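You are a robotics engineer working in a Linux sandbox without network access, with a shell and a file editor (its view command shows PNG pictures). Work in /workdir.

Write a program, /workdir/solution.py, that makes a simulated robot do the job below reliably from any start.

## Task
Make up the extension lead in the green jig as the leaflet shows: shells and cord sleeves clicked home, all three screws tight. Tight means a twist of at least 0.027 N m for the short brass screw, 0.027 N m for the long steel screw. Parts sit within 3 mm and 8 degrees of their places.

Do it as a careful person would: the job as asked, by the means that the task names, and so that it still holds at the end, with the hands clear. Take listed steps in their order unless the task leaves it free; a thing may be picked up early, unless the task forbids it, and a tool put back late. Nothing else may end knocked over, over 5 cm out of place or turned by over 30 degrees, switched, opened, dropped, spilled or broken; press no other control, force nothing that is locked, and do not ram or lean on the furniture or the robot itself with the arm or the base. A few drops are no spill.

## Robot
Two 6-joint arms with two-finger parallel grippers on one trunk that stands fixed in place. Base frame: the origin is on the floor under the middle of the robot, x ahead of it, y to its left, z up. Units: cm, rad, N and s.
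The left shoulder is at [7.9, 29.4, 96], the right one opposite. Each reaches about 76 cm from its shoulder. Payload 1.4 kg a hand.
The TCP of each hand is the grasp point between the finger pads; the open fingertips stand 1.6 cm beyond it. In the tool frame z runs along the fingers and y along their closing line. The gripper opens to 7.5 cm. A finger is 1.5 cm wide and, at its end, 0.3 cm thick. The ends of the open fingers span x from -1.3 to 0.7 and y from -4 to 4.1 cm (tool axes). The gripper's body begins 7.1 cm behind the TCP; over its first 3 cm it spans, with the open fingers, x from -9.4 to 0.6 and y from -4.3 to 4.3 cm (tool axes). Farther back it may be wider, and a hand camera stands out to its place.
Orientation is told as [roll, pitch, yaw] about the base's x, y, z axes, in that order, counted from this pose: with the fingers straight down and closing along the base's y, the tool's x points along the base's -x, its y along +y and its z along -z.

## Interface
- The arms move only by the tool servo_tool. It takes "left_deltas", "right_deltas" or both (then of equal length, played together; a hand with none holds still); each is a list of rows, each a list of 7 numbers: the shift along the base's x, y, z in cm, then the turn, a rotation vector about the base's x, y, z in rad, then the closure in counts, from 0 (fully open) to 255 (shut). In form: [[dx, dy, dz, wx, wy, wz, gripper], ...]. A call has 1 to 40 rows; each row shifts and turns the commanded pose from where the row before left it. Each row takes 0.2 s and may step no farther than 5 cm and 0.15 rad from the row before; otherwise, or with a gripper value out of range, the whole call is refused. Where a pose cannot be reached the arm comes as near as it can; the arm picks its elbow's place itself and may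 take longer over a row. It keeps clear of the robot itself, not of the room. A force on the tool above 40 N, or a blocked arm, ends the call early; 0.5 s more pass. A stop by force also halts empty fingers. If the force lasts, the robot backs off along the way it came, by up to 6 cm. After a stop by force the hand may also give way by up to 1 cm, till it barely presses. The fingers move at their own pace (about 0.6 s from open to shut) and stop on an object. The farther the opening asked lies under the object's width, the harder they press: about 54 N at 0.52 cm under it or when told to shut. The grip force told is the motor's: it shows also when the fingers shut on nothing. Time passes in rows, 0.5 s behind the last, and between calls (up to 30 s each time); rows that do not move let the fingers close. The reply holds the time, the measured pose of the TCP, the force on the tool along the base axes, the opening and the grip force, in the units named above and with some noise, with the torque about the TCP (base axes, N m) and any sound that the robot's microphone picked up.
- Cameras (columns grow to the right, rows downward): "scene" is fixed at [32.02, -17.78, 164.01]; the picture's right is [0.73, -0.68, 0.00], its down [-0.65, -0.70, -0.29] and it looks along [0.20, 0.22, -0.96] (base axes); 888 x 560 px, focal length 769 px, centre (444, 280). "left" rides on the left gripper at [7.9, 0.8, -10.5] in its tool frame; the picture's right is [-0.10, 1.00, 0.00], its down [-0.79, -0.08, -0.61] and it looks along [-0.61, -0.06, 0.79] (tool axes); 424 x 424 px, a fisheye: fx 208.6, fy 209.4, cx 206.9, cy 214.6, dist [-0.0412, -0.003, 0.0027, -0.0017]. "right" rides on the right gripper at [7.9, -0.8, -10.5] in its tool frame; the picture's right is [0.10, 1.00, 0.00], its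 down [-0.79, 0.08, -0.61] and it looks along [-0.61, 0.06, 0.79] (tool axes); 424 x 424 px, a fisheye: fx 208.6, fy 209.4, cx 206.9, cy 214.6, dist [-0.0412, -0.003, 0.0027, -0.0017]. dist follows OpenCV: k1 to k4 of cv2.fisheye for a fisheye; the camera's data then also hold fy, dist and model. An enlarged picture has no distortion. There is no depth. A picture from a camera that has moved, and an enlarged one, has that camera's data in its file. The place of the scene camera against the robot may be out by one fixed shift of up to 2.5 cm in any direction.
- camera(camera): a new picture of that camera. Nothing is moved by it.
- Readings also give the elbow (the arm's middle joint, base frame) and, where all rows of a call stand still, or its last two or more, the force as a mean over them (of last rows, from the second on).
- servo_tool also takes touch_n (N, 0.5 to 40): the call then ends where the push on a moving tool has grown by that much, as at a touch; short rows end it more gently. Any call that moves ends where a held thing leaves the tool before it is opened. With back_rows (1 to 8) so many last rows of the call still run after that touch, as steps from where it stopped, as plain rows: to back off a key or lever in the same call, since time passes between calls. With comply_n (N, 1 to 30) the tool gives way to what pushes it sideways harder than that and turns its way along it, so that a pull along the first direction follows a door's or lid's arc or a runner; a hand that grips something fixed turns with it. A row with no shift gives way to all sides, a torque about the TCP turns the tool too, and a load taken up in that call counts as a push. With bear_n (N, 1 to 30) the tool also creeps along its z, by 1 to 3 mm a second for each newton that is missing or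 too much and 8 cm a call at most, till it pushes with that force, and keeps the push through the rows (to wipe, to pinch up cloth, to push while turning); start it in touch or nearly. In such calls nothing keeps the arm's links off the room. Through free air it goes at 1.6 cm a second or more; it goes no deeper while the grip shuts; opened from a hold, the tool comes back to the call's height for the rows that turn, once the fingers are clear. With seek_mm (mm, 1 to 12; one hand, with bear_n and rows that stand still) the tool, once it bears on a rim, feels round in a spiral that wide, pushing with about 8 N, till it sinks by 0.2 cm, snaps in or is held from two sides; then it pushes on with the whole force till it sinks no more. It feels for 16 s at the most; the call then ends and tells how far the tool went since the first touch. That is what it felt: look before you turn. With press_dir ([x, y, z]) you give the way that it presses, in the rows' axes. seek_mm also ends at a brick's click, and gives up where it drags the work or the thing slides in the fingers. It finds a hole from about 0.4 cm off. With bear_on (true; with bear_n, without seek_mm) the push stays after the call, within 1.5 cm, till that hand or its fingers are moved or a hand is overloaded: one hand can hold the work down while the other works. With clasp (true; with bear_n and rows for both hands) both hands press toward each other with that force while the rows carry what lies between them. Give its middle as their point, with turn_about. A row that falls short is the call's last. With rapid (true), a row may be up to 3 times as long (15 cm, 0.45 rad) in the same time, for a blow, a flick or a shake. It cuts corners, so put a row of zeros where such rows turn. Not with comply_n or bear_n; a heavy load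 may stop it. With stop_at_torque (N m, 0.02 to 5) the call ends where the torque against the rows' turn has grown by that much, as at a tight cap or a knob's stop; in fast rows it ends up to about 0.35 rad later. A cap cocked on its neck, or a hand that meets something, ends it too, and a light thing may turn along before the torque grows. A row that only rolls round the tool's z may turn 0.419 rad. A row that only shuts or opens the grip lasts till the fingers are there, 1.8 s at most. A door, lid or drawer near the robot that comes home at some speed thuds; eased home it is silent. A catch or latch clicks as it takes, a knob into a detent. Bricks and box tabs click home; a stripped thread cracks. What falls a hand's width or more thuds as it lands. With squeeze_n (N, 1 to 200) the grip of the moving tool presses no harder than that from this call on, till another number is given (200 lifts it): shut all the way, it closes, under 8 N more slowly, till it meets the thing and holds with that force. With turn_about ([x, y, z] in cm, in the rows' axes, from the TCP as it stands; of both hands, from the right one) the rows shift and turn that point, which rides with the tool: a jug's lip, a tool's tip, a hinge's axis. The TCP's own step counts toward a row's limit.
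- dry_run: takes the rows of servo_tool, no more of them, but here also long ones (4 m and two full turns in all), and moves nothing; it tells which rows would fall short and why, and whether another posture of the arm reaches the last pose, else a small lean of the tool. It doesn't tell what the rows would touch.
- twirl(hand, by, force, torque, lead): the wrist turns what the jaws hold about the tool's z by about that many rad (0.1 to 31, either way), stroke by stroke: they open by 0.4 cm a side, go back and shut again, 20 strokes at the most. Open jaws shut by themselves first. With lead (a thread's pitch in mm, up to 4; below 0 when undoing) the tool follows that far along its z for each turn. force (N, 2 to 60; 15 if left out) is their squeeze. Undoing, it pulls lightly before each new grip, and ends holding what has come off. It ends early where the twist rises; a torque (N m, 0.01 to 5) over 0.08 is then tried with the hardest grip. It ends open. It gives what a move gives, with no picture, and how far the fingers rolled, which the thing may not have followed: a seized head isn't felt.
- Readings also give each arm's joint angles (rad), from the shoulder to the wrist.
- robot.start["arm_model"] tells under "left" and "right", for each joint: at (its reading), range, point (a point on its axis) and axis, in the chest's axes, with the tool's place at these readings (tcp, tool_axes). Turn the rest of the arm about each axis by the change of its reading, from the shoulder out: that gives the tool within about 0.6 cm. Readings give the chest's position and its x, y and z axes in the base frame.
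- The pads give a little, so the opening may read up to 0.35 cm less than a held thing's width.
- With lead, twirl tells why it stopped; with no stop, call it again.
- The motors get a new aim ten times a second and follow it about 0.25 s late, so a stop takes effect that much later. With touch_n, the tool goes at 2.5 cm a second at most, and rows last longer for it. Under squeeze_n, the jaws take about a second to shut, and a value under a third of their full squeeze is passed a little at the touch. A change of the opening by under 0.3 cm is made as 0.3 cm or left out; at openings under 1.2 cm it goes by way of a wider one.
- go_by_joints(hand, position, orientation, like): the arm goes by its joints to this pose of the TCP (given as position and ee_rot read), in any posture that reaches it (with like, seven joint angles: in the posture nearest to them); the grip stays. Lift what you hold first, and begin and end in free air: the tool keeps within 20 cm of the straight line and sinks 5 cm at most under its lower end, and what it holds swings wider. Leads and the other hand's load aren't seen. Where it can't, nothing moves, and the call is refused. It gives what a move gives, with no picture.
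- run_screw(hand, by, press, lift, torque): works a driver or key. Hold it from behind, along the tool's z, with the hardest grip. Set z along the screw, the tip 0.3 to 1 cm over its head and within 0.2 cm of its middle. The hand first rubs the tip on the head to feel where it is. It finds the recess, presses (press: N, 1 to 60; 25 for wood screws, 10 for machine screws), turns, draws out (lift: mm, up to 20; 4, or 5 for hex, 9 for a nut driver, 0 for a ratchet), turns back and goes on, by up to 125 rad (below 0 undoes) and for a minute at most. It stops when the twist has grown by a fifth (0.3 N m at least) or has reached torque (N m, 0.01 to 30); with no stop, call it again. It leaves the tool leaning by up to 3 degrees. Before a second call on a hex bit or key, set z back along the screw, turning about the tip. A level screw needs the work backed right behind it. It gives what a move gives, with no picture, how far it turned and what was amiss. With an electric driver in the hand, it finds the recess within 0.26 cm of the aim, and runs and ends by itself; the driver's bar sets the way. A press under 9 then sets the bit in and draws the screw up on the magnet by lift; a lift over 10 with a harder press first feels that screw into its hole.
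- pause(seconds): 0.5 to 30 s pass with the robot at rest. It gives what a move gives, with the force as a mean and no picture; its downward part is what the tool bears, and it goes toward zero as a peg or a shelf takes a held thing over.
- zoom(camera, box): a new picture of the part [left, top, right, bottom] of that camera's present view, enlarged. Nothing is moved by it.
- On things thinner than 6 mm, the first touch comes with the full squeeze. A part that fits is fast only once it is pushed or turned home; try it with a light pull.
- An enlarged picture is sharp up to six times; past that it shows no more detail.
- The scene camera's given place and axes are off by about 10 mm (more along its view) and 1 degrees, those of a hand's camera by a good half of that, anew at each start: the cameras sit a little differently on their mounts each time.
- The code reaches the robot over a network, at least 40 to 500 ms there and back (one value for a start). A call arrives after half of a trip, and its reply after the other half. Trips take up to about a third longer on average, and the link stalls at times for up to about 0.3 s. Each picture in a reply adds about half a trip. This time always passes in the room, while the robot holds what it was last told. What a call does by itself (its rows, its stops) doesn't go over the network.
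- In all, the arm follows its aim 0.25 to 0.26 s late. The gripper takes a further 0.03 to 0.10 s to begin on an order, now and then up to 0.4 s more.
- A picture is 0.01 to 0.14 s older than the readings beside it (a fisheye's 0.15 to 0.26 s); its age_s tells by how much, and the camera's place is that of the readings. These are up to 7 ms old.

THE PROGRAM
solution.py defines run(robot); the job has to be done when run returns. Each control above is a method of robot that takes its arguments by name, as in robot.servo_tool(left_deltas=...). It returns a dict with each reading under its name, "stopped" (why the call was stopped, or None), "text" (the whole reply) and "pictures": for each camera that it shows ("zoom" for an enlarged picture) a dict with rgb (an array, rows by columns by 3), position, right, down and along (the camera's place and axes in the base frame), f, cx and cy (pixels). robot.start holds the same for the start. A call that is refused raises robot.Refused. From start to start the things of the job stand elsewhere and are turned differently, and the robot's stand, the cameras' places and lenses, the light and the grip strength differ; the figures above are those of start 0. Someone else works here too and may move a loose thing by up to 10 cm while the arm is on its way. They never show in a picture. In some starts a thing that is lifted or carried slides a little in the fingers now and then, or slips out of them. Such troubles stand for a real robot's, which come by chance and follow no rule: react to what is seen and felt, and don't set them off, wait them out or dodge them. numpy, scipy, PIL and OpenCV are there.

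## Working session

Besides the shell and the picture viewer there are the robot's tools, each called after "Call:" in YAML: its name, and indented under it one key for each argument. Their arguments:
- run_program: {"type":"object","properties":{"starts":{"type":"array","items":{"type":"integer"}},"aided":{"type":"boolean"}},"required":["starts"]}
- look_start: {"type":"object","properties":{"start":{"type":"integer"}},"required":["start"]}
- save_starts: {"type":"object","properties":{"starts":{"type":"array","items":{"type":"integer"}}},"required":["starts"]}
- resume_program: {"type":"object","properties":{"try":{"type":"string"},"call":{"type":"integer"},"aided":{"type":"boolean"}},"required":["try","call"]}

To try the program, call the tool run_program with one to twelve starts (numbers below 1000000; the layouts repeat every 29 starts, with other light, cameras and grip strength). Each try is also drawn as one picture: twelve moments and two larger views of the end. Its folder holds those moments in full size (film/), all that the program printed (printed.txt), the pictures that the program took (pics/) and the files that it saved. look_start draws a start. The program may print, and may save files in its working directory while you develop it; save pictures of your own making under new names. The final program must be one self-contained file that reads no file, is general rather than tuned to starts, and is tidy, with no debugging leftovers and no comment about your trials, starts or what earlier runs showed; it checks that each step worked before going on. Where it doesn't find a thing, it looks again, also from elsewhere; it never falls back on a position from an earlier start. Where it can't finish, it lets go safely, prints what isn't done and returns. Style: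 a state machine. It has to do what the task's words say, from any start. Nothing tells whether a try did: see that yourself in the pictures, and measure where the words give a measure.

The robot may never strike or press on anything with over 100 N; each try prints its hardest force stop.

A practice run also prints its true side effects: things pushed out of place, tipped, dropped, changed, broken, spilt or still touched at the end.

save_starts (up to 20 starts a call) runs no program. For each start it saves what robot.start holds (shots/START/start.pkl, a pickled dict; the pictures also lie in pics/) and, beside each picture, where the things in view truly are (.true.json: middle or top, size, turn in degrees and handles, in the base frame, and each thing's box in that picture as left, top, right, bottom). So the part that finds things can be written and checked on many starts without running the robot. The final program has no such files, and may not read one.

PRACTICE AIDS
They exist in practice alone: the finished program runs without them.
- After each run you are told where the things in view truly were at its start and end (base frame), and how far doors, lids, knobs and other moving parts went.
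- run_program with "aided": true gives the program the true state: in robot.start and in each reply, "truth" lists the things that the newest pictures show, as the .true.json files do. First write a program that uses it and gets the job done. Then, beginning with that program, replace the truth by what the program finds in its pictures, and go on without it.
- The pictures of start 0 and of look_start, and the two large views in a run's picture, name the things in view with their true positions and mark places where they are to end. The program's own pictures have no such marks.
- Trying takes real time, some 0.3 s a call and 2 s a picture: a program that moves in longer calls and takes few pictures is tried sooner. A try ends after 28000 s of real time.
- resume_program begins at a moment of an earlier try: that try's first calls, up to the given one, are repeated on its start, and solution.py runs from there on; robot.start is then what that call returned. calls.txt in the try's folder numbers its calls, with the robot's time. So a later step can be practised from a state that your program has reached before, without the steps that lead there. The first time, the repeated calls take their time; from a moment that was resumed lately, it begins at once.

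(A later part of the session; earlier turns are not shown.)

```bash
cd /workdir; cat src/kin.py src/fit.py
```

```text
from itertools import islice, product

import numpy as np
from scipy.spatial.transform import Rotation

# ---------------------------------------------------------------- rigid motions


def rot(v):
    """Rotation matrix of a rotation vector."""
    x, y, z = float(v[0]), float(v[1]), float(v[2])
    a = (x * x + y * y + z * z) ** 0.5
    if a < 1e-12:
        return np.eye(3)
    K = np.array([[0, -z, y], [z, 0, -x], [-y, x, 0]]) / a
    return np.eye(3) + np.sin(a) * K + (1 - np.cos(a)) * K @ K


def rotvec(R):
    return Rotation.from_matrix(R).as_rotvec()


def rx(a):
    return rot((a, 0, 0))


def ry(a):
    return rot((0, a, 0))


def rz(a):
    return rot((0, 0, a))


def pose(R=None, p=(0, 0, 0)):
    T = np.eye(4)
    if R is not None:
        T[:3, :3] = R
    T[:3, 3] = p
    return T


def shift(x, y, z):
    return pose(None, (x, y, z))


def inv(T):
    return pose(T[:3, :3].T, -T[:3, :3].T @ T[:3, 3])


def apply(T, points):
    return np.asarray(points, float) @ T[:3, :3].T + T[:3, 3]


def unit(v):
    v = np.asarray(v, float)
    return v / np.linalg.norm(v, axis=-1, keepdims=True)


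def wrap(a, period=2 * np.pi):
    return (a + period / 2) % period - period / 2


# ---------------------------------------------------------------- arm geometry

DOWN = np.diag([-1.0, 1.0, -1.0])
SIDES = {"left": 1.0, "right": -1.0}
UPPER, FORE, FORE_BEND = 26.4, np.hypot(24.5, 6.0), np.arctan2(6.0, 24.5)
WRIST, HAND, TCP_OFFSET = 7.4, 16.635, 4.4
Q_LOW = np.array([-2.5, -1.5, 0.27, -1.536, -1.536, -2.059])
Q_HIGH = np.array([2.5, 2.05, 3.05, 1.536, 1.536, 2.059])


def chain(side, q):
    """TCP pose, and the points and axes of the six joints."""
    base = np.array([6.0, 30.0 * SIDES[side], 96.0])
    R1 = rz(q[0])
    p2 = base + R1[:, 0] * 2.0
    p3 = p2 + R1 @ ry(q[1])[:, 2] * UPPER
    p4 = p3 + R1 @ ry(q[1] + q[2] - FORE_BEND)[:, 2] * FORE
    R4 = R1 @ ry(q[1] + q[2] + q[3] - np.pi)
    p5 = p4 - R4[:, 2] * WRIST
    R5 = R4 @ rx(q[4])
    R6 = R5 @ rz(q[5])
    tcp = p5 - R6[:, 2] * HAND - R6[:, 0] * TCP_OFFSET
    points = np.array([base, p2, p3, p4, p5, p5])
    axes = np.array([[0, 0, 1.0], R1[:, 1], R1[:, 1], R1[:, 1], R4[:, 0], R5[:, 2]])
    return pose(R6 @ DOWN, tcp), points, axes


def forward(side, q):
    return chain(side, q)[0]


def jacobian(side, q, at=None):
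    """Motion (cm, rad) of the point `at`, riding on the tool, for each joint."""
    T, points, axes = chain(side, q)
    at = T[:3, 3] if at is None else at
    return np.vstack([np.cross(axes, at - points).T, axes.T])


def inverse(side, T):
    """Joint angles for a TCP pose (elbow up), or None if it lies out of reach."""
    R6 = T[:3, :3] @ DOWN
    w = T[:3, 3] + R6[:, 2] * HAND + R6[:, 0] * TCP_OFFSET - (6.0, 30.0 * SIDES[side], 96.0)
    q1 = np.arctan2(w[1], w[0])
    M = rz(-q1) @ R6
    q5 = -np.arcsin(np.clip(M[1, 2], -1, 1))
    pitch = np.arctan2(M[0, 2], M[2, 2])
    q6 = np.arctan2(M[1, 0], M[1, 1])
    r = np.hypot(w[0], w[1]) - 2.0 + WRIST * np.sin(pitch)
    h = w[2] + WRIST * np.cos(pitch)
    c = (r * r + h * h - UPPER ** 2 - FORE ** 2) / (2 * UPPER * FORE)
    if abs(c) > 1:
        return None
    bend = np.arccos(c)
    q2 = np.arctan2(r, h) - np.arctan2(FORE * np.sin(bend), UPPER + FORE * c)
    q3 = bend + FORE_BEND
    return np.array([q1, q2, q3, wrap(pitch + np.pi - q2 - q3), q5, q6])


def slack(q):
    """Distance (rad) of a posture from the nearest joint limit."""
    return -9.0 if q is None else float(min((q - Q_LOW).min(), (Q_HIGH - q).min()))


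def read_joints(side, reply):
    a, s = reply[side + "_joint angles"], -SIDES[side]
    return np.array([s * a[0], a[1], a[3], a[4], -s * (a[5] - np.pi / 2), -s * a[6]])


def read_pose(side, reply):
    roll, pitch, yaw = reply[side + "_ee_rot"]
    return pose(rz(yaw) @ ry(pitch) @ rx(roll) @ DOWN, reply[side + "_position"])
import cv2
import numpy as np
from scipy.spatial import ConvexHull
from kin import *

# ---------------------------------------------------------------- solids


def box(x0, x1, y0, y1, z0, z1):
    return np.array([(x, y, z) for x in (x0, x1) for y in (y0, y1) for z in (z0, z1)], float)


def prism(outline, z0, z1):
    return np.array([(x, y, z) for x, y in outline for z in (z0, z1)], float)


def lathe(profile, x=0.0, y=0.0, sides=20):
    """Corners of a convex body turned about z; the profile lists (z, radius)."""
    a = (np.arange(sides) + 0.5) * 2 * np.pi / sides
    return np.vstack([np.c_[x + r * np.cos(a), y + r * np.sin(a), np.full(sides, z)] for z, r in profile])


def ring(x, y, z, r, sides=20):
    """A closed line on an upward face: the rim of a hole."""
    points = lathe([(z, r)], x, y, sides)
    return np.vstack([points, points[:1]])


def along_line(a, b, step):
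    n = max(1, int(round(np.linalg.norm(b - a) / step)))
    return a + ((np.arange(n) + 0.5) / n)[:, None] * (b - a)


class Solid:
    """A union of convex pieces, with points along the edges that a camera can see."""

    def __init__(self, pieces, step=0.1, lines=(), plain=()):
        planes, self.first, samples, owner, coarse = [], [], [], [], []
        self.step = step
        for index, corners in enumerate(list(pieces) + list(plain)):
            hull = ConvexHull(corners)
            faces = np.unique(np.round(hull.equations, 5) + 0.0, axis=0)
            self.first.append(sum(map(len, planes)))
            planes.append(faces)
            if index < len(pieces):
                samples.append(np.vstack(self._edges(hull, step)))
                owner += [index] * len(samples[-1])
            else:
                coarse.append(np.vstack(self._edges(hull, 1.2))[:, :3])
        self.planes = np.vstack(planes)
        self.pieces = list(pieces) + list(plain)
        self.corners = np.vstack(self.pieces)
        self.low, self.high = self.corners.min(0), self.corners.max(0)
        self.middle, self.radius = (self.low + self.high) / 2, np.linalg.norm(self.high - self.low) / 2
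        rows = np.vstack(samples) if samples else np.zeros((0, 13))
        if len(rows):
            p, n1, n2 = rows[:, :3], rows[:, 6:9], rows[:, 9:12]
            cosine = (n1 * n2).sum(1, keepdims=True)
            joined = np.zeros(len(rows), bool)
            for a, b in ((n1, n2), (n2, n1)):
                d = self.piece_distances(p + 0.012 * unit(b - cosine * a) - 0.004 * a)
                d[np.arange(len(rows)), owner] = 1.0
                joined |= d.min(1) < 0
            rows = rows[~joined]
        up = np.array([0, 0, 1.0])
        for line in lines:
            for a, b in zip(line[:-1], line[1:]):
                points = along_line(a, b, step)
                rest = np.r_[unit(b - a), up, up, np.linalg.norm(b - a) / len(points) / step]
                rows = np.vstack([rows, np.c_[points, np.tile(rest, (len(points), 1))]])
        self.points, self.tangents, self.n1, self.n2 = (rows[:, k:k + 3] for k in (0, 3, 6, 9))
        self.weights = np.minimum(rows[:, 12], 1.0)
        outline = np.vstack([self.corners, self.points] + coarse)
        self.outline = outline[np.unique(np.round(outline / 0.14), axis=0, return_index=True)[1]]
        cosine = (self.n1 * self.n2).sum(1)
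        self.sharp = (cosine < 0.7) | (cosine > 0.99999)

    @staticmethod
    def _edges(hull, step):
        rows, normals = [], hull.equations[:, :3]
        for i, (face, near) in enumerate(zip(hull.simplices, hull.neighbors)):
            for k, j in enumerate(near):
                if j > i and normals[i] @ normals[j] < 0.9995:
                    a, b = hull.points[np.delete(face, k)]
                    points = along_line(a, b, step)
                    rest = np.r_[unit(b - a), normals[i], normals[j], np.linalg.norm(b - a) / len(points) / step]
                    rows.append(np.c_[points, np.tile(rest, (len(points), 1))])
        return rows

    def piece_distances(self, points):
        return np.maximum.reduceat(points @ self.planes[:, :3].T + self.planes[:, 3], self.first, axis=1)

    def distance(self, points):
        """A lower bound of each point's distance from the solid; below 0 inside it."""
        return self.piece_distances(points).min(1)

    def nearest(self, points, reach):
        """The least distance of any of the points from the solid, if it is under the reach."""
        points = points[((points > self.low - reach) & (points < self.high + reach)).all(1)]
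        return min(reach, self.distance(points).min()) if len(points) else reach

    def hides(self, eye, points, grow=-0.012):
        """Which of the points lie behind the solid, seen from the eye."""
        hidden = np.zeros(len(points), bool)
        ray = points - eye
        with np.errstate(divide="ignore", invalid="ignore"):
            t0, t1 = (self.low - 2 * abs(grow) - eye) / ray, (self.high + 2 * abs(grow) - eye) / ray
        near = np.flatnonzero(np.maximum(np.fmin(t0, t1).max(1), 0) < np.minimum(np.fmax(t0, t1).min(1), 1))
        if len(near):
            start = (self.planes[:, :3] @ eye + self.planes[:, 3] - grow).astype(np.float32)
            rate = (ray[near] @ self.planes[:, :3].T).astype(np.float32)
            rate[rate == 0] = 1e-9
            t = -start / rate
            enter = np.maximum.reduceat(np.where(rate < 0, t, 0), self.first, axis=1)
            leave = np.minimum.reduceat(np.where(rate > 0, t, 1), self.first, axis=1)
            hidden[near] = (enter < leave).any(1)
        return hidden

    def facing(self, eye):
        """Indices of the edge points that would show from the eye if nothing stood before them."""
        ray = eye - self.points
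        f1, f2 = (ray * self.n1).sum(1) > 0, (ray * self.n2).sum(1) > 0
        return np.flatnonzero((f1 != f2) | (self.sharp & f1 & f2))


# ---------------------------------------------------------------- bodies and pictures


def motion(u):
    return pose(rot(u[3:]), u[:3])


def twist(T):
    return np.r_[T[:3, 3], rotvec(T[:3, :3])]


def adjoint(T):
    """Takes a small motion told in the frame T to the same motion told in T's parent."""
    R, (x, y, z) = T[:3, :3], T[:3, 3]
    return np.block([[R, np.array([[0, -z, y], [z, 0, -x], [-y, x, 0]]) @ R], [np.zeros((3, 3)), R]])


class Body:
    """A rigid thing: its pose on a parent (or the board), and the doubt about it in its own axes."""

    def __init__(self, T, solid=None, parent=None):
        self.T, self.solid, self.parent = T, solid, parent
        self.cov = np.zeros((6, 6))

    @property
    def world(self):
        return self.T if self.parent is None else self.parent.world @ self.T

    def line(self):
        return [self] + ([] if self.parent is None else self.parent.line())

    def doubt(self, spread, frame=None, anew=False):
        """Widen the doubt by these spreads (cm, rad) along the axes of a frame on the board."""
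        A = np.diag(spread) if frame is None else adjoint(inv(self.world) @ frame) * spread
        self.cov = A @ A.T + (0 if anew else self.cov)
        return self

    @property
    def middle(self):
        return apply(self.world, self.solid.middle)

    def attach(self, parent):
        self.T = self.world if parent is None else inv(parent.world) @ self.world
        self.parent = parent


class Shot:
    """An undistorted picture, taken by a camera body (x right, y down, z ahead)."""

    def __init__(self, picture, camera):
        self.rgb, self.camera = picture["rgb"], camera
        self.f, self.c = picture["f"], np.array([picture["cx"], picture["cy"]]) - 0.5
        self.size = np.array(self.rgb.shape[1::-1])
        self.image = cv2.GaussianBlur(self.rgb.astype(np.float32), (0, 0), 0.7)

    def project(self, points):
        p = apply(inv(self.camera.world), points)
        return self.f * p[..., :2] / np.maximum(p[..., 2:], 1e-3) + self.c

    def rays(self, pixels):
        d = (np.asarray(pixels, float) - self.c) / self.f
        return np.concatenate([d, np.ones(d.shape[:-1] + (1,))], -1) @ self.camera.world[:3, :3].T

    def on_level(self, pixels, z):
        d, eye = self.rays(pixels), self.camera.world[:3, 3]
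        return eye + d * (z - eye[2]) / d[..., 2:]

    def inside(self, pixels, margin=0):
        return ((pixels >= margin) & (pixels <= self.size - 1 - margin)).all(-1)

    def sample(self, pixels, image=None):
        m = np.asarray(pixels, np.float32)
        image = self.image if image is None else image
        return cv2.remap(image, m[..., 0], m[..., 1], cv2.INTER_LINEAR, borderMode=cv2.BORDER_REPLICATE)

    def shows(self, points, screens, grow=-0.012):
        """Which of the points lie in the picture with none of the screens before them."""
        index = np.flatnonzero(self.inside(self.project(points), 3))
        for screen in screens:
            if len(index):
                back = inv(screen.world)
                index = index[~screen.solid.hides(apply(back, self.camera.world[:3, 3]), apply(back, points[index]), grow)]
        return np.isin(np.arange(len(points)), index)


def camera_pose(picture):
    u, _, v = np.linalg.svd(np.array([picture[k] for k in ("right", "down", "along")], float).T)
    return pose(u @ v, picture["position"])


# ---------------------------------------------------------------- fitting bodies to pictures

EDGE_CONTRAST = 5.0


class Edges:
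    """The edge points of a body that should show in a picture."""

    def __init__(self, shot, body, screens, limit=600):
        self.shot, self.body = shot, body
        solid, T = body.solid, body.world
        index = solid.facing(apply(inv(T), shot.camera.world[:3, 3]))
        index = index[shot.inside(shot.project(apply(T, solid.points[index])), 3)]
        if len(index) > 2 * limit:
            index = index[np.linspace(0, len(index) - 1, 2 * limit).astype(int)]
        others = [s for s in screens if s is not body and s.solid is not None]
        index = index[shot.shows(apply(T, solid.points[index]), [body] + others)]
        self.points = solid.points[index]
        world = apply(T, self.points)
        self.pixels = shot.project(world)
        t = shot.project(world + 0.01 * solid.tangents[index] @ T[:3, :3].T) - self.pixels
        length = np.linalg.norm(t, axis=1) + 1e-12
        self.normals = np.c_[-t[:, 1], t[:, 0]] / length[:, None]
        self.weights = solid.weights[index] * solid.step * length / 0.01

    def probe(self, reach):
        """Along each normal: the offsets of the picture's edges that cross it, and their strength."""
        s = np.arange(-reach - 2, reach + 3, dtype=float)
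        line = self.pixels[:, None] + s[None, :, None] * self.normals[:, None]
        side = np.c_[self.normals[:, 1], -self.normals[:, 0]][:, None]
        a, b, c = (self.shot.sample(line + k * side) for k in (-1.5, 0, 1.5))
        mean = (a + b + c) / 3
        g = np.linalg.norm(mean[:, 2:] - mean[:, :-2], axis=2) / 2
        along = np.linalg.norm(c - a, axis=2)[:, 2:-2] / 3
        left, mid, right = g[:, :-2], g[:, 1:-1], g[:, 2:]
        peak = (mid > left) & (mid >= right) & self.shot.inside(line[:, 2:-2], 1)
        self.offsets = s[2:-2] + np.where(peak, 0.5 * (left - right) / np.minimum(left - 2 * mid + right, -1e-6), 0)
        self.strength = peak * mid ** 2 / (mid ** 2 + EDGE_CONTRAST ** 2 + 4 * along ** 2)

    def misses(self, width):
        """How far each point lies from those edges now, and how hard each of them pulls."""
        moved = self.shot.project(apply(self.body.world, self.points)) - self.pixels
        miss = self.offsets - (moved * self.normals).sum(1)[:, None]
        return miss, self.strength * np.exp(-0.5 * (miss / width) ** 2)

    def rates(self, frame):
        """Pixels that each point moves along its normal for a small motion of it with the frame."""
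        camera, world = self.shot.camera.world, apply(self.body.world, self.points)
        p, n = apply(inv(camera), world), self.normals
        g = np.c_[n, -(n * p[:, :2]).sum(1) / p[:, 2]] * (self.shot.f / p[:, 2:]) @ camera[:3, :3].T
        return np.c_[g @ frame[:3, :3], np.cross(world - frame[:3, 3], g) @ frame[:3, :3]]


class Fit:
    """Moves the free bodies, each within its doubt, till the seen bodies' edges lie on the pictures'.

    A view is a picture, the bodies to be seen in it, and those that may stand before them.
    """

    def __init__(self, views, free):
        self.views, self.free = views, free
        self.start = [b.T for b in free]
        self.roots = []
        for body in free:
            values, vectors = np.linalg.eigh(body.cov)
            self.roots.append(vectors * np.sqrt(np.maximum(values, 0)))
        self.u = np.zeros(6 * len(free))
        self.tally = []

    def set(self, u):
        self.u = u
        for k, body in enumerate(self.free):
            body.T = self.start[k] @ motion(self.roots[k] @ u[6 * k:6 * k + 6])

    def edges(self, limit=600):
        every = (Edges(shot, body, screens, limit) for shot, seen, screens in self.views for body in seen)
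        return [e for e in every if e.weights.sum() > 12]

    def jacobian(self, e):
        J = np.zeros((len(e.points), len(self.u)))
        for k, body in enumerate(self.free):
            sign = (body in e.body.line()) - (body in e.shot.camera.line())
            if sign:
                J[:, 6 * k:6 * k + 6] = sign * e.rates(body.world) @ self.roots[k]
        return J

    def solve(self, widths=(5, 3, 1.8, 1.0), limit=600):
        self.H = np.eye(len(self.u))
        for width in widths:
            edges = self.edges(limit)
            for e in edges:
                e.probe(int(2.5 * width + 2))
            rates = [self.jacobian(e) for e in edges]
            for _ in range(5):
                self.H, b = np.eye(len(self.u)), -self.u
                for e, J in zip(edges, rates):
                    miss, pull = e.misses(width)
                    w = e.weights / (pull.sum(1) + 0.25) / (8 + e.weights.sum() / 80) / max(0.5 * width, 0.6) ** 2
                    self.H += J.T @ (J * (w * pull.sum(1))[:, None])
                    b = b + J.T @ (w * (pull * miss).sum(1))
                self.set(self.u + 1.3 * np.linalg.solve(self.H, b))
        self.tally = [(e.body, e.shot, e.weights @ e.misses(widths[-1])[1].max(1), e.weights.sum()) for e in edges]
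        return self

    def lengths(self, body=None, shot=None):
        """How much of the edges (pixels; of one body, in one picture, or all) was found, and how much should show."""
        rows = [row[2:] for row in self.tally if body in (None, row[0]) and shot in (None, row[1])]
        return np.sum(rows + [(0, 1e-9)], axis=0)

    def share(self, body=None, shot=None):
        return np.divide(*self.lengths(body, shot))

    def keep(self):
        """Narrow the doubts by what the pictures told."""
        C = np.linalg.inv(self.H)
        for k, body in enumerate(self.free):
            body.cov = self.roots[k] @ C[6 * k:6 * k + 6, 6 * k:6 * k + 6] @ self.roots[k].T
        return self

    def undo(self):
        self.set(np.zeros(len(self.u)))

    def first_view(self):
        """The first picture's edge points: pixels, normals, weights, and their rates for the free bodies."""
        edges = [e for e in self.edges(250) if e.shot is self.views[0][0]]
        if not edges:
            return None
        pixels, normals, weights = (np.concatenate([getattr(e, k) for e in edges]) for k in ("pixels", "normals", "weights"))
        return pixels, normals, weights / weights.sum(), np.vstack([self.jacobian(e) for e in edges])

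    def slides(self, maps, cell, steps):
        """Starts for the fit, with their scores, that slide the edges over the first picture onto like edges."""
        view = self.first_view()
        if view is None:
            return []
        pixels, normals, weights, J = view
        offsets = np.stack(np.meshgrid(steps, steps), -1)
        score = np.zeros(offsets.shape[:2], np.float32)
        bins = np.round(np.arctan2(normals[:, 1], normals[:, 0]) / np.pi * len(maps)).astype(int) % len(maps)
        for k, plane in enumerate(maps):
            if (bins == k).any():
                where = (pixels[bins == k][:, None] + offsets.reshape(1, -1, 2)).astype(np.float32)
                values = cv2.remap(plane, where[..., 0], where[..., 1], cv2.INTER_LINEAR, borderValue=float(plane.mean()))
                score += (weights[bins == k] @ values).reshape(score.shape)
        peaks = np.argwhere(score >= cv2.dilate(score, np.ones((5, 5), np.uint8)))
        H = np.eye(len(self.u)) + J.T @ (J * weights[:, None]) * 20 / cell ** 2
        return [(score[p], self.u + np.linalg.solve(H, J.T @ (weights * (normals @ offsets[p])) * 20 / cell ** 2))
                for p in sorted(map(tuple, peaks), key=lambda p: -score[p])[:3]]

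    def search(self, count=6):
        """Fit from the likeliest starts within the doubts, and go on from the best of them."""
        view, first = self.first_view(), self.u
        if view is None:
            return self.solve()
        _, normals, weights, J = view
        J, normals = J * np.sqrt(weights)[:, None], normals * np.sqrt(weights)[:, None]
        spread = np.linalg.norm(J, 2) * 1.4
        _, sizes, warps = np.linalg.svd(J - normals @ np.linalg.lstsq(normals, J, rcond=None)[0], full_matrices=False)
        cell = max(1.5, spread / 10, sizes[0] / 4)
        span = int(2.8 * spread / cell) + 3
        maps, steps = oriented_edges(self.views[0][0], cell), cell * np.arange(-span, span + 1)
        levels = [np.linspace(-1.8, 1.8, 2 * n + 1) if n else [0] for n in np.minimum(sizes[:3] / cell * 0.8 + 0.3, (3, 2, 1)).astype(int)]
        starts = []
        for level in product(*levels):
            if np.linalg.norm(level) < 2.3:
                self.set(first + np.array(level) @ warps[:3])
                starts += self.slides(maps, cell, steps)
        widths, tried = [w for w in (12, 8, 5) if w < 2.2 * cell] + [3, 2], []
        for u in [first] + [u for _, u in sorted(starts, key=lambda s: 0.001 * s[1] @ s[1] - s[0])[:count]]:
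            self.set(u)
            self.solve(widths, 200)
            tried.append((self.share() - 0.002 * self.u @ self.u, self.u))
        self.set(max(tried, key=lambda t: t[0])[1])
        return self.solve((2.5, 1.6, 1.0))


def oriented_edges(shot, blur, count=8):
    """For each of some directions: how much edge with that normal lies near each pixel."""
    gx, gy = (cv2.Sobel(shot.image, cv2.CV_32F, *d, ksize=3) / 8 for d in ((1, 0), (0, 1)))
    xx, xy, yy = (cv2.GaussianBlur((a * b).sum(2), (0, 0), 1.0) for a, b in ((gx, gx), (gx, gy), (gy, gy)))
    total = xx + yy + EDGE_CONTRAST ** 2
    maps = []
    for angle in np.arange(count) * 2 * np.pi / count:
        match = np.maximum((xx - yy) * np.cos(angle) + 2 * xy * np.sin(angle), 0) / total
        plane = cv2.GaussianBlur((match ** 2).astype(np.float32), (0, 0), blur)
        maps.append(np.sqrt(plane))
    return maps
```

```bash
cd /workdir; cat src/parts.py src/hand.py src/arm.py src/grips.py
```

```text
from fit import *

# ---------------------------------------------------------------- the things of the job
# Board and jig axes: x toward the cord ends, y away from the robot, z up from the board's top.


def mirrored(*pieces):
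    return [p * (1, s, 1) for p in pieces for s in (1, -1)]


def rounded(x0, x1, y0, y1, z0, z1, k):
    return np.vstack([box(x0, x1, y0 + k, y1 - k, z0 + k, z1 - k), box(x0 + k, x1 - k, y0, y1, z0 + k, z1 - k),
                      box(x0 + k, x1 - k, y0 + k, y1 - k, z0, z1)])


def wire(points, radius):
    pieces, a = [], np.arange(12) * np.pi / 6
    for p, q in zip(np.array(points[:-1]), np.array(points[1:])):
        t = unit(np.r_[q - p, 0])
        rim = radius * (np.outer(np.cos(a), (-t[1], t[0], 0)) + np.outer(np.sin(a), (0, 0, 1)))
        pieces.append(np.vstack([np.r_[p, 0] - 0.02 * t + rim, np.r_[q, 0] + 0.02 * t + rim]))
    return pieces


JIG_TOP, JIG_SEAT, BLOCK_Y, PLUG_X, PLUG_Y = 1.4, 1.55, -2.6, 2.2, 3.2
BLOCK_SEAM, PLUG_SEAM = 0.9, 0.7
BLOCK_SCREWS, PLUG_SCREW, RAIL_X, POLE_Y = (-1.9, 0.9), -0.46, -0.5, 0.95
DRIVER_STAND = np.array([-28.8, 6.3, 4.25])
TABLE_Z = -1.0


def jig_pieces():
    def pin(x, y, top):
        return lathe([(JIG_TOP - 0.05, 0.197), (top - 0.31, 0.197), (top, 0.065)], x, y, 16)
    pieces = [rounded(-7.5, 7.5, -6.2, 6.2, 0.2, JIG_TOP, 0.11), box(-1.29, -0.95, 1.91, 4.49, 1.3, 1.9)]
    for s in (1, -1):
        pieces += [pin(x, BLOCK_Y + s * y, 2.8) for x, y in ((4.1, 2.1), (-4.1, 2.1), (5.05, 1.2), (-5.05, 1.2))]
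        pieces += [pin(x, PLUG_Y + s * y, 2.6) for x, y in ((0.65, 1.65), (3.65, 1.2), (4.3, 0.75))]
    return pieces


def board_pieces():
    pieces = [box(-31.95, 37.95, -10.68, 10.65, TABLE_Z, 0),
              lathe([(-0.05, 1.4), (DRIVER_STAND[2], 1.4)], *DRIVER_STAND[:2], 24),
              box(-13.4, -13.0, -0.7, 2.3, -0.05, 0.6), box(-10.2, -9.8, -0.7, 2.3, -0.05, 0.6),
              box(-13.4, -9.5, 6.1, 7.9, -0.05, 0.6), box(-24.35, -16.65, 5.8, 8.6, -0.05, 0.6)]
    pieces += [lathe([(-0.05, 0.7), (0.9, 0.7)], -28.8, y, 16) for y in (-1.0, -4.5, -8.0)]
    for y in (-5.0, -8.5):
        for x in (-23.3, -17.7):
            pieces += [box(x - 0.4, x + 0.4, y - 0.59, y + 0.59, -0.05, 0.75)]
            pieces += [box(x - 0.4, x + 0.4, y + s * 0.29, y + s * 0.59, 0.7, 1.05) for s in (1, -1)]
    for y in (-4.5, -8.0):
        pieces += [box(-12.8, -12.4, y - 0.39, y + 0.39, -0.05, 1.05), box(-10.9, -10.1, y - 0.39, y + 0.39, -0.05, 0.75)]
    for y in (3.2, -2.6):
        pieces += [box(14.8, 16.6, y - 0.5, y + 0.5, -0.05, 0.6), box(13.75, 14.15, y - 0.25, y + 0.25, -0.05, 0.95)]
    return pieces


def block_lower():
    h = BLOCK_SEAM
    pieces = [box(-4.79, 4.79, -1.83, 1.83, 0, 0.2), box(-4.79, -4.6, -1.83, 1.83, 0, h), box(4.09, 4.79, -1.83, 1.83, 0, 0.69)]
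    pieces += mirrored(box(-4.79, 4.79, 1.63, 1.83, 0, h), box(4.09, 4.79, 0.3, 1.83, 0, h))
    pieces += [lathe([(0.15, 0.38), (0.89, 0.38)], x, 0, 16) for x in BLOCK_SCREWS]
    tab = ((0.28, 0.15), (0.43, 0.15), (0.43, 0.73), (0.4, 0.73), (0.28, 0.52))
    stop = ((3.75, 0.15), (3.93, 0.15), (3.93, 0.54), (3.88, 0.54), (3.75, 0.41))
    for s in (1, -1):
        pieces += mirrored(*[np.array([(x + d, POLE_Y + s * y, z) for d in (-0.3, 0.3) for y, z in tab]) for x in (-2.9, 1.9)])
        pieces += mirrored(np.array([(RAIL_X + s * x, POLE_Y + d, z) for d in (-0.25, 0.25) for x, z in stop]))
    return Solid(pieces, 0.1, [ring(x, 0, 0.89, 0.23, 12) for x in BLOCK_SCREWS])


def block_upper():
    a, b, h, k = 4.8, 1.85, 1.13, 0.11
    body = np.vstack([box(-a, a, k - b, b - k, 0, h - k), box(k - a, a - k, -b, b, 0, h - k), box(k - a, a - k, k - b, b - k, 0, h)])
    holes = [ring(x, 0, h, 0.32, 16) for x in BLOCK_SCREWS]
    holes += [ring(RAIL_X + x, y, h, 0.246, 16) for x in (-2.8, 0, 2.8) for y in (POLE_Y, -POLE_Y)]
    return Solid([body], 0.1, holes)


PLUG_OUTLINE = ((-1.85, 1.43), (-1.68, 1.43), (-1.5, 1.37), (0.14, 1.37), (0.49, 1.28), (0.84, 0.98), (1.15, 0.86),
                (1.45, 0.86), (1.73, 0.96), (1.85, 0.96))


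def plug_slab(height):
    return [prism([(x, s * y) for x, y in PLUG_OUTLINE[a:b] for s in (1, -1)], 0, height)
            for a, b in ((0, 3), (2, 6), (5, 7), (6, 8), (7, 10))]


def plug_lower():
    h = 0.68
    pieces = plug_slab(0.15)
    for (x0, y0), (x1, y1) in zip(PLUG_OUTLINE[:-1], PLUG_OUTLINE[1:]):
        pieces += mirrored(prism([(x0, y0), (x1, y1), (x1, y1 - 0.14), (x0, y0 - 0.14)], 0, h))
    pieces += [box(-1.85, -1.66, -0.74, 0.74, 0, h), box(-1.85, -1.66, -1.35, 1.35, 0, 0.49), box(1.16, 1.52, -0.8, 0.8, 0, 0.5),
               box(1.67, 1.85, -0.88, 0.88, 0, 0.5), lathe([(0.05, 0.38), (h, 0.38)], PLUG_SCREW, 0, 16)]
    pieces += mirrored(box(-1.85, -1.66, 1.17, 1.38, 0, h), box(-1.75, -0.76, 0.56, 0.66, 0, h), box(-0.75, -0.67, 0.65, 1.3, 0, 0.48),
                       box(1.16, 1.52, 0.3, 0.8, 0, h), box(1.67, 1.85, 0.3, 0.88, 0, h))
    return Solid(pieces, 0.07, [ring(PLUG_SCREW, 0, h, 0.16, 12)])


def sleeve(bends, end):
    lead = [(-1.05, 0.1)] + bends
    return Solid([rounded(0, 1.8, -0.44, 0.44, -0.45, 0.45, 0.04), box(-1.07, 0.1, -0.25, 0.25, -0.1, 0.14)]
                 + mirrored(*wire(lead, 0.1), *wire([bends[-1], (end, POLE_Y)], 0.06)), 0.07)


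def prong():
    pin = lathe([(-1.35, 0.1), (-1.2, 0.2), (0.68, 0.2)], 0.15, 0, 16)[:, ::-1]
    foot = np.vstack([box(0.63, 1.35, -0.25, 0.25, -0.25, -0.02), box(0.7, 1.28, -0.18, 0.18, -0.35, -0.02)])
    return Solid([pin, box(0.63, 0.97, -0.24, 0.24, -0.05, 0.35), foot], 0.05)


def rail():
    strip = np.vstack([box(-3.7, 3.7, -0.24, 0.24, -0.43, -0.27), box(-3.6, 3.6, -0.14, 0.14, -0.55, -0.27)])
    clips = mirrored(*[box(x - 0.4, x + 0.4, 0.16, 0.21, -0.3, 0.56) for x in (-2.8, 0, 2.8)])
    return Solid([strip, box(-3.18, 3.18, -0.03, 0.03, -0.3, 0.33)] + clips, 0.08)


def screw(length):
    """Its origin is the top of the head, and z points from the tip to the head."""
    return Solid([lathe([(-0.255, 0.272), (0, 0.272)], sides=16),
                  lathe([(-length, 0.04), (0.17 - length, 0.145), (-0.1, 0.145)], sides=12)], 0.04)


def driver():
    """Its origin is the middle of the blade's edge."""
    return Solid([lathe([(0.9, 0.19), (6.4, 0.19)], sides=12), lathe([(6.18, 0.8), (6.4, 1.02), (7.42, 0.82)], sides=24),
                  lathe([(7.42, 0.82), (8.27, 1.03), (13.0, 1.04), (13.4, 0.62)], sides=24)], 0.15)


SOLIDS = {
    "jig": Solid(jig_pieces(), 0.12),
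    "board": Solid(board_pieces(), 0.12, [ring(-28.8, y, 0.9, 0.19, 12) for y in (-1.0, -4.5, -8.0)]),
    "cream lower shell": block_lower(),
    "cream upper shell": block_upper(),
    "white lower shell": plug_lower(),
    "white upper shell": Solid(plug_slab(0.66), 0.07, [ring(PLUG_SCREW, 0, 0.68, 0.295, 16)]),
    "black sleeve": sleeve([(-1.24, 0.25), (-1.38, 0.86), (-1.53, POLE_Y), (-1.7, POLE_Y)], -2.11),
    "white sleeve": sleeve([(-1.36, 0.24), (-1.94, 0.82), (-2.29, POLE_Y), (-2.73, POLE_Y)], -3.13),
    "prong": prong(),
    "rail": rail(),
    "steel screw": screw(1.8),
    "brass screw": screw(1.4),
    "screwdriver": driver(),
}
from parts import *

# ---------------------------------------------------------------- the hand, in tool axes

TIP_Z, EDGE_X, OPEN = 1.6, 0.7, 7.5


def finger_pieces():
    """The finger on the +y side, with the inner face of its tip at y = 0."""
    def section(z, back, outer):
        inner = 0.046 * (TIP_Z - z)
        return [(EDGE_X, inner + 0.05, z), (EDGE_X - 0.05, inner, z), (EDGE_X, outer - 0.05, z), (EDGE_X - 0.05, outer, z),
                (back, inner, z), (back, outer * (1 if z > 0 else 0.85), z)]
    end = [(x, y, TIP_Z) for x in (0.54, -0.45) for y in (0.025, 0.277)]
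    levels = [section(*s) for s in ((1.46, -0.6, 0.327), (-1.16, -3.05, 0.79), (-3.1, -4.68, 1.6), (-4.6, -6.85, 2.23), (-5.9, -9.6, 2.4))]
    return [np.array(end + levels[0] + levels[1])] + [np.array(a + b) for a, b in zip(levels[1:-1], levels[2:])]


def finger(sign):
    pieces = [p * (1, sign, 1) for p in finger_pieces()]
    solid = Solid(pieces[:2], 0.12, plain=pieces[2:] + [box(-9.6, 0.8, 0, sign * 2.4, -7.1, -5.3)])
    solid.sharp[:] = False
    return solid


def palm(side):
    y = 0.8 * SIDES[side]
    return Solid([], plain=[box(-9.6, 0.8, -4.3, 4.3, -9.0, -6.2), lathe([(-26, 3.0), (-9, 3.0)], -TCP_OFFSET, 0, 8),
                            box(-9.4, -7, -1.5, 1.5, -11, -9), box(-2, 8.5, y - 0.5, y + 0.5, -12.7, -11.7)])


def camera_mount(side):
    s = SIDES[side]
    return camera_pose(dict(position=(7.9, 0.8 * s, -10.5), right=(-0.1 * s, 1, 0), down=(-0.79, -0.08 * s, -0.61),
                            along=(-0.61, -0.06 * s, 0.79)))


FINGERS = {sign: finger(sign) for sign in (1, -1)}
CAMERA_HOUSING = Solid([], plain=[box(-1.2, 1.2, -1.2, 1.2, -2.6, -0.2)])
from hand import *

# ---------------------------------------------------------------- one arm

STIFFNESS = np.array([80.0, 80.0, 80.0, 11.0, 11.0, 11.0])
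JOINT_OFFSET = np.radians([1.0, 1.0, 1.0, 2.0, 2.3, 3.0])
TOOL_OFFSET = np.array([0.15, 0.15, 0.15, 0.006, 0.006, 0.0])
JOINT_SLOP = np.radians([0.09, 0.07, 0.09, 0.14, 0.14, 0.18])
PARKED = np.array([0.0, 0.0, 1.9, 1.0, 0.0, 0.0])
FISHEYE_F, FISHEYE_K1 = 209.0, -0.043


class Stuck(Exception):
    """A step could not be done as it was meant."""


def between(A, B, t):
    return pose(rot(t * rotvec(B[:3, :3] @ A[:3, :3].T)) @ A[:3, :3], A[:3, 3] + t * (B[:3, 3] - A[:3, 3]))


def raised(T, z):
    return shift(0, 0, z) @ T


class Arm:
    """Keeps the command, the readings and a filter's estimate of where the hand truly is.

    The filter's state is the place of the arm's base on the board, that of the hand on the wrist,
    a fixed offset of each joint, and a slop of each joint that is forgotten as the arm moves.
    """

    def __init__(self, robot, side):
        self.robot, self.side = robot, side
        self.command = self.read = read_pose(side, robot.start)
        self.q = inverse(side, self.read)
        picture = robot.start["pictures"][side]
        self.told_mount = inv(self.read) @ camera_pose(picture)
        self.lens = (picture["f"], np.array([picture["cx"], picture["cy"]]))
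        self.base, self.tool, self.errors = np.eye(4), np.eye(4), np.zeros(12)
        self.P = np.diag(np.r_[np.zeros(6), TOOL_OFFSET, JOINT_OFFSET, JOINT_SLOP] ** 2)
        self.hand = Body(self.read, palm(side))
        self.camera = Body(self.told_mount, None, self.hand)
        self.housing = Body(np.eye(4), CAMERA_HOUSING, self.camera)
        self.fingers = [Body(np.eye(4), FINGERS[sign], self.hand) for sign in (1, -1)]
        self.opening, self.squeeze, self.held = OPEN, None, None
        self.take(robot.start)

    @property
    def bodies(self):
        return [self.hand, self.housing] + self.fingers

    @property
    def T(self):
        return self.hand.T

    def solids(self, T, opening=None, loaded=False):
        """The hand's solids, and with it its load's, each with its pose if the hand is at T."""
        half = (self.width if opening is None else opening) / 2
        found = [(T @ shift(0, sign * half, 0), FINGERS[sign]) for sign in (1, -1)]
        found += [(T, self.hand.solid), (T @ self.camera.T, CAMERA_HOUSING)]
        return found + ([(T @ self.held.T, self.held.solid)] if loaded and self.held is not None else [])

    # ---- estimate

    def take(self, reply):
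        self.width, self.grip_force = reply[self.side + "_grip_width"], reply[self.side + "_grip_force"]
        force = reply.get(self.side + "_mean force", reply[self.side + "_ft_force"])
        self.force = self.base[:3, :3] @ force
        self.torque = self.base[:3, :3] @ reply[self.side + "_torque"]
        for body, sign in zip(self.fingers, (1, -1)):
            body.T = shift(0, sign * self.width / 2, 0)
        self.moved_to(read_pose(self.side, reply))

    def moved_to(self, read):
        q = inverse(self.side, read)
        q = self.q if q is None else q
        step = np.abs(q - self.q)
        kept = np.r_[np.ones(18), np.exp(-step.max() / 0.25 - 0.15 * np.minimum(step / 0.004, 1))]
        self.errors[6:] *= kept[18:]
        self.P = self.P * np.outer(kept, kept) + np.diag(np.r_[np.zeros(18), JOINT_SLOP ** 2 * (1 - kept[18:] ** 2)])
        self.read, self.q = read, q
        self.predict()

    def predict(self):
        q = self.q + self.errors[:6] + self.errors[6:]
        T = forward(self.side, q) @ self.tool
        joints = adjoint(pose(T[:3, :3].T)) @ jacobian(self.side, q, T[:3, 3])
        self.rates = np.hstack([adjoint(inv(T)), np.eye(6), joints, joints])
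        self.hand.T = self.predicted = self.base @ T
        self.hand.cov = self.predicted_cov = self.rates @ self.P @ self.rates.T + 1e-9 * np.eye(6)

    def learn(self):
        """Take over into the filter what a fit has made of the hand's pose."""
        gain = self.P @ self.rates.T @ np.linalg.inv(self.predicted_cov)
        fitted = self.hand.T
        self.P = self.P - gain @ (self.predicted_cov - self.hand.cov) @ gain.T
        for _ in range(2):
            change = gain @ twist(inv(self.predicted) @ fitted)
            self.base, self.tool = self.base @ motion(change[:6]), self.tool @ motion(change[6:12])
            self.errors = self.errors + change[12:]
            self.predict()

    def move_fingers(self, change):
        """The fingers lie by this change (tool axes) from where the camera was thought to have them."""
        self.tool, self.camera.T = self.tool @ change, inv(change) @ self.camera.T
        self.predict()

    def joints_for(self, T):
        """The joint readings at which the hand would be at T, or None."""
        q = inverse(self.side, inv(self.base) @ T @ inv(self.tool))
        return None if q is None else q - self.errors[:6] - self.errors[6:]

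    def pose_at(self, q):
        return self.base @ forward(self.side, q + self.errors[:6] + self.errors[6:]) @ self.tool

    # ---- pictures

    def picture(self, point, radius):
        """An enlarged picture of a ball of that radius round the point."""
        p = apply(inv(self.camera.world), point)
        off = np.arctan2(np.hypot(p[0], p[1]), p[2])
        f, centre = self.lens
        middle = centre + f * off * (1 + FISHEYE_K1 * off ** 2) * p[:2] / max(np.hypot(p[0], p[1]), 1e-6)
        half = int(np.clip(f * np.arctan(radius / np.linalg.norm(p)), 35, 150))
        u, v = (int(c) for c in np.clip(middle, 50 + half, 374 - half))
        picture = self.robot.zoom(camera=self.side, box=[u - half, v - half, u + half, v + half])["pictures"]["zoom"]
        self.moved_to(camera_pose(picture) @ inv(self.told_mount))
        lens = Body(np.eye(4), None, self.camera).doubt((0.01, 0.01, 0.005 * np.linalg.norm(p), 0.001, 0.001, 0.001))
        return Shot(picture, lens)

    def links(self, q):
        """Points along the middle of the arm, from the elbow to the palm, in the robot's own frame."""
        T, points, _ = chain(self.side, q)
        knots = [points[2], points[3], points[4], apply(T, (-TCP_OFFSET, 0, -9))]
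        return np.vstack([np.linspace(a, b, 5) for a, b in zip(knots[:-1], knots[1:])])

    # ---- motion

    def rows(self, commands):
        rows, last = [], self.command
        for T in commands:
            rows.append([*(T[:3, 3] - last[:3, 3]), *rotvec(T[:3, :3] @ last[:3, :3].T), 255 * (1 - self.opening / OPEN)])
            last = T
        return [[float(v) for v in row] for row in rows]

    def send(self, commands, **options):
        """Play commanded poses (base frame), one a row."""
        if self.squeeze is not None:
            options["squeeze_n"], self.squeeze = self.squeeze, None
        for k in range(0, len(commands), 40):
            part = commands[k:k + 40]
            reply = self.robot.servo_tool(**{self.side + "_deltas": self.rows(part)}, **options)
            self.command, self.reply = part[-1], reply
            self.take(reply)
            if reply["stopped"]:
                self.command = self.read
                return reply["stopped"]
        return None

    def follow(self, postures, speed=1.0):
        """Go through joint postures, easing in and out."""
        start = inverse(self.side, self.command)
        knots = np.array([self.q if start is None else start] + list(postures))
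        fine = np.vstack([np.linspace(a, b, 12, endpoint=False) for a, b in zip(knots[:-1], knots[1:])] + [knots[-1:]])
        poses = [forward(self.side, q) for q in fine]
        steps = [twist(inv(A) @ B) for A, B in zip(poses[:-1], poses[1:])]
        cost = np.r_[0, np.cumsum([max(np.linalg.norm(s[:3]) / 2.6, np.linalg.norm(s[3:]) / 0.105, 1e-6) for s in steps])]
        count = int(cost[-1] / speed) + 4
        pace = np.minimum(np.minimum(np.arange(count) + 1, count - np.arange(count)), 3)
        times = np.cumsum(pace) / pace.sum() * cost[-1]
        path = np.array([np.interp(times, cost, column) for column in fine.T]).T
        return self.send([forward(self.side, q) for q in path] + [forward(self.side, knots[-1])] * 2)

    def glide(self, change, step=0.25, rest=1, **options):
        """Move the command in a straight line by a change of pose told on the board."""
        end = inv(self.base) @ change @ self.base @ self.command
        s = twist(inv(self.command) @ end)
        count = int(max(np.linalg.norm(s[:3]) / step, np.linalg.norm(s[3:]) / min(0.1, step / 8))) + 1
        return self.send([between(self.command, end, (k + 1) / count) for k in range(count)] + [end] * rest, **options)

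    def miss(self, T, point):
        """How far the hand's point (tool axes) and its turn are from where the pose T has them."""
        return apply(T, point) - apply(self.T, point), rotvec(T[:3, :3] @ self.T[:3, :3].T)

    def nudge(self, offset, turn=(0, 0, 0), point=(0, 0, TIP_Z), **options):
        pivot = apply(self.T, point)
        return self.glide(pose(rot(turn), pivot + offset) @ pose(None, -pivot), **options)

    def settle(self, T, point=(0, 0, TIP_Z), within=(0.04, 0.04, 0.08), angle=0.012, tries=8):
        """Correct by the readings till the point is that near (board axes) to where T has it."""
        for k in range(tries + 1):
            offset, turn = self.miss(T, point)
            if (np.abs(offset) < within).all() and np.linalg.norm(turn) < angle:
                return True
            if k < tries:
                gain = 0.9 if np.linalg.norm(offset) > 0.25 else 0.65
                self.nudge(gain * offset, 0.7 * turn, point, step=0.3)
        return False

    def grip(self, opening, squeeze=None):
        self.opening, self.squeeze = float(np.clip(opening, 0, OPEN)), squeeze
        self.send([self.command] * 2)

    def give(self, force, point=(0, 0, TIP_Z)):
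        """The change of the command (on the board) at which the soft joints press the point with that force."""
        J = jacobian(self.side, self.q, apply(self.read, point))[:3]
        bend = J.T @ (self.base[:3, :3].T @ force) / 100 / STIFFNESS
        return self.base @ forward(self.side, self.q + bend) @ inv(self.base @ forward(self.side, self.q))
from arm import *

# ---------------------------------------------------------------- ways to hold each part

FINGER_OUTLINE = np.array([(EDGE_X, -1.0), (EDGE_X, 1.46), (0.54, TIP_Z), (-0.45, TIP_Z), (-0.95, 1.08)])
PITCHES, STEEP = np.radians([0, -12, 12, -24, 24, -34, 34]), np.radians([-24, -32, -40, -46])


class Grip:
    """The hand's pose on a part, the part's width there, and how awkward the grip is."""

    def __init__(self, T, width, cost=0.0):
        self.T, self.width, self.cost = T, width, cost


def pad_point(pitch, depth):
    """The middle of the finger's pad (tool axes) at that height over the finger's lowest corner."""
    down, side = np.array([-np.sin(pitch), np.cos(pitch)]), np.array([np.cos(pitch), np.sin(pitch)])
    rim = np.vstack([np.linspace(a, b, 40) for a, b in zip(FINGER_OUTLINE[:-1], FINGER_OUTLINE[1:])])
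    level = (rim @ down).max() - depth
    under = rim[rim @ down >= level] @ side
    x, z = level * down + (under.min() + under.max()) / 2 * side
    return np.array([x, 0, z])


def pinches(middles, half, across, downs, depth, cost=0.0, pitches=PITCHES, rolls=(0,)):
    """Grips on a block-shaped place of a part; the fingers reach that deep past the face they come in by."""
    axes = {"x": np.eye(3)[0], "y": np.eye(3)[1], "z": np.eye(3)[2]}
    width = 2 * np.dot(half, axes[across])
    for middle, name, flip, roll, pitch in product(middles, downs.split(), (1, -1), np.radians(rolls), pitches):
        y, z = flip * axes[across], axes[name[1]] * (1 if name[0] == "+" else -1)
        reach = max(depth, 0.3 + width / 2 * abs(np.sin(roll))) if roll else depth
        point = middle + z * (0.55 * reach - abs(np.dot(half, z)))
        R = np.c_[np.cross(y, z), y, z] @ rx(roll) @ ry(pitch)
        yield Grip(pose(R, point - R @ pad_point(pitch, 0.45 * reach)), width, cost + 1.5 * (pitch - 0.1) ** 2 + 9 * abs(roll))


def shell_grips(xs, half, depth):
    middles = [(x, 0, half[2]) for x in xs]
    return [*pinches(middles, half, "y", "-z", depth, rolls=(0, -4, 4, -8, 8, -13, 13)), *pinches(middles, half, "y", "+z", depth, 0.5),
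            *pinches(middles, half, "z", "-y +y", 0.9, 0.5)]


def screw_grips():
    return list(pinches([(0, 0, -0.15)], (0.27, 0.27, 0.13), "y", "-x", 0.46, 0, np.radians([0, -12, 12, -24, 24, 33, -33, -41, -48])))


def prong_grips():
    pin, block = [(-0.35, 0, 0.15), (-0.6, 0, 0.15)], [(1.0, 0, 0.0)]
    return [*pinches(pin, (0.6, 0.2, 0.2), "y", "-z +z", 0.34), *pinches(block, (0.35, 0.25, 0.35), "y", "-z +z", 0.52, 0.3),
            *pinches(block, (0.35, 0.25, 0.35), "z", "-y +y", 0.38, 0.3)]


def rail_grips():
    clips, half = [(x, 0, 0.0) for x in (0, -2.8, 2.8)], (0.4, 0.21, 0.555)
    grips = [*pinches(clips, half, "y", "-z +z", 0.4), *pinches(clips, half, "z", "-y +y", 0.33)]
    for grip in grips:
        grip.cost += 0.15 * abs(grip.T[0, 3])
    return grips


def sleeve_grips():
    half = (0.6, 0.44, 0.45)
    return [*pinches([(0.9, 0, 0), (1.25, 0, 0)], half, "y", "-z", 0.62), *pinches([(1.25, 0, 0)], half, "y", "+z", 0.62, 0.5),
            *pinches([(1.25, 0, 0)], half, "z", "-y +y", 0.62, 0.5)]


GRIPS = {
    "cream lower shell": [*shell_grips((0, -2.4, 2.4), (0.6, 1.83, 0.45), 0.62),
                          *pinches([(x, 0, 0.45) for x in BLOCK_SCREWS], (0.38, 0.38, 0.45), "x", "-z", 0.5, 0.5, STEEP)],
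    "cream upper shell": shell_grips((0, -2.4, 2.4), (0.6, 1.85, 0.565), 0.75),
    "white lower shell": [*shell_grips((-0.55, -0.25), (0.6, 1.37, 0.34), 0.48),
                          *pinches([(PLUG_SCREW, 0, 0.34)], (0.38, 0.38, 0.34), "x", "-z", 0.38, 0.5, STEEP)],
    "white upper shell": shell_grips((-0.55, -0.25), (0.6, 1.37, 0.34), 0.5),
    "black sleeve": sleeve_grips(), "white sleeve": sleeve_grips(), "prong": prong_grips(), "rail": rail_grips(),
    "steel screw": screw_grips(), "brass screw": screw_grips(),
}
```

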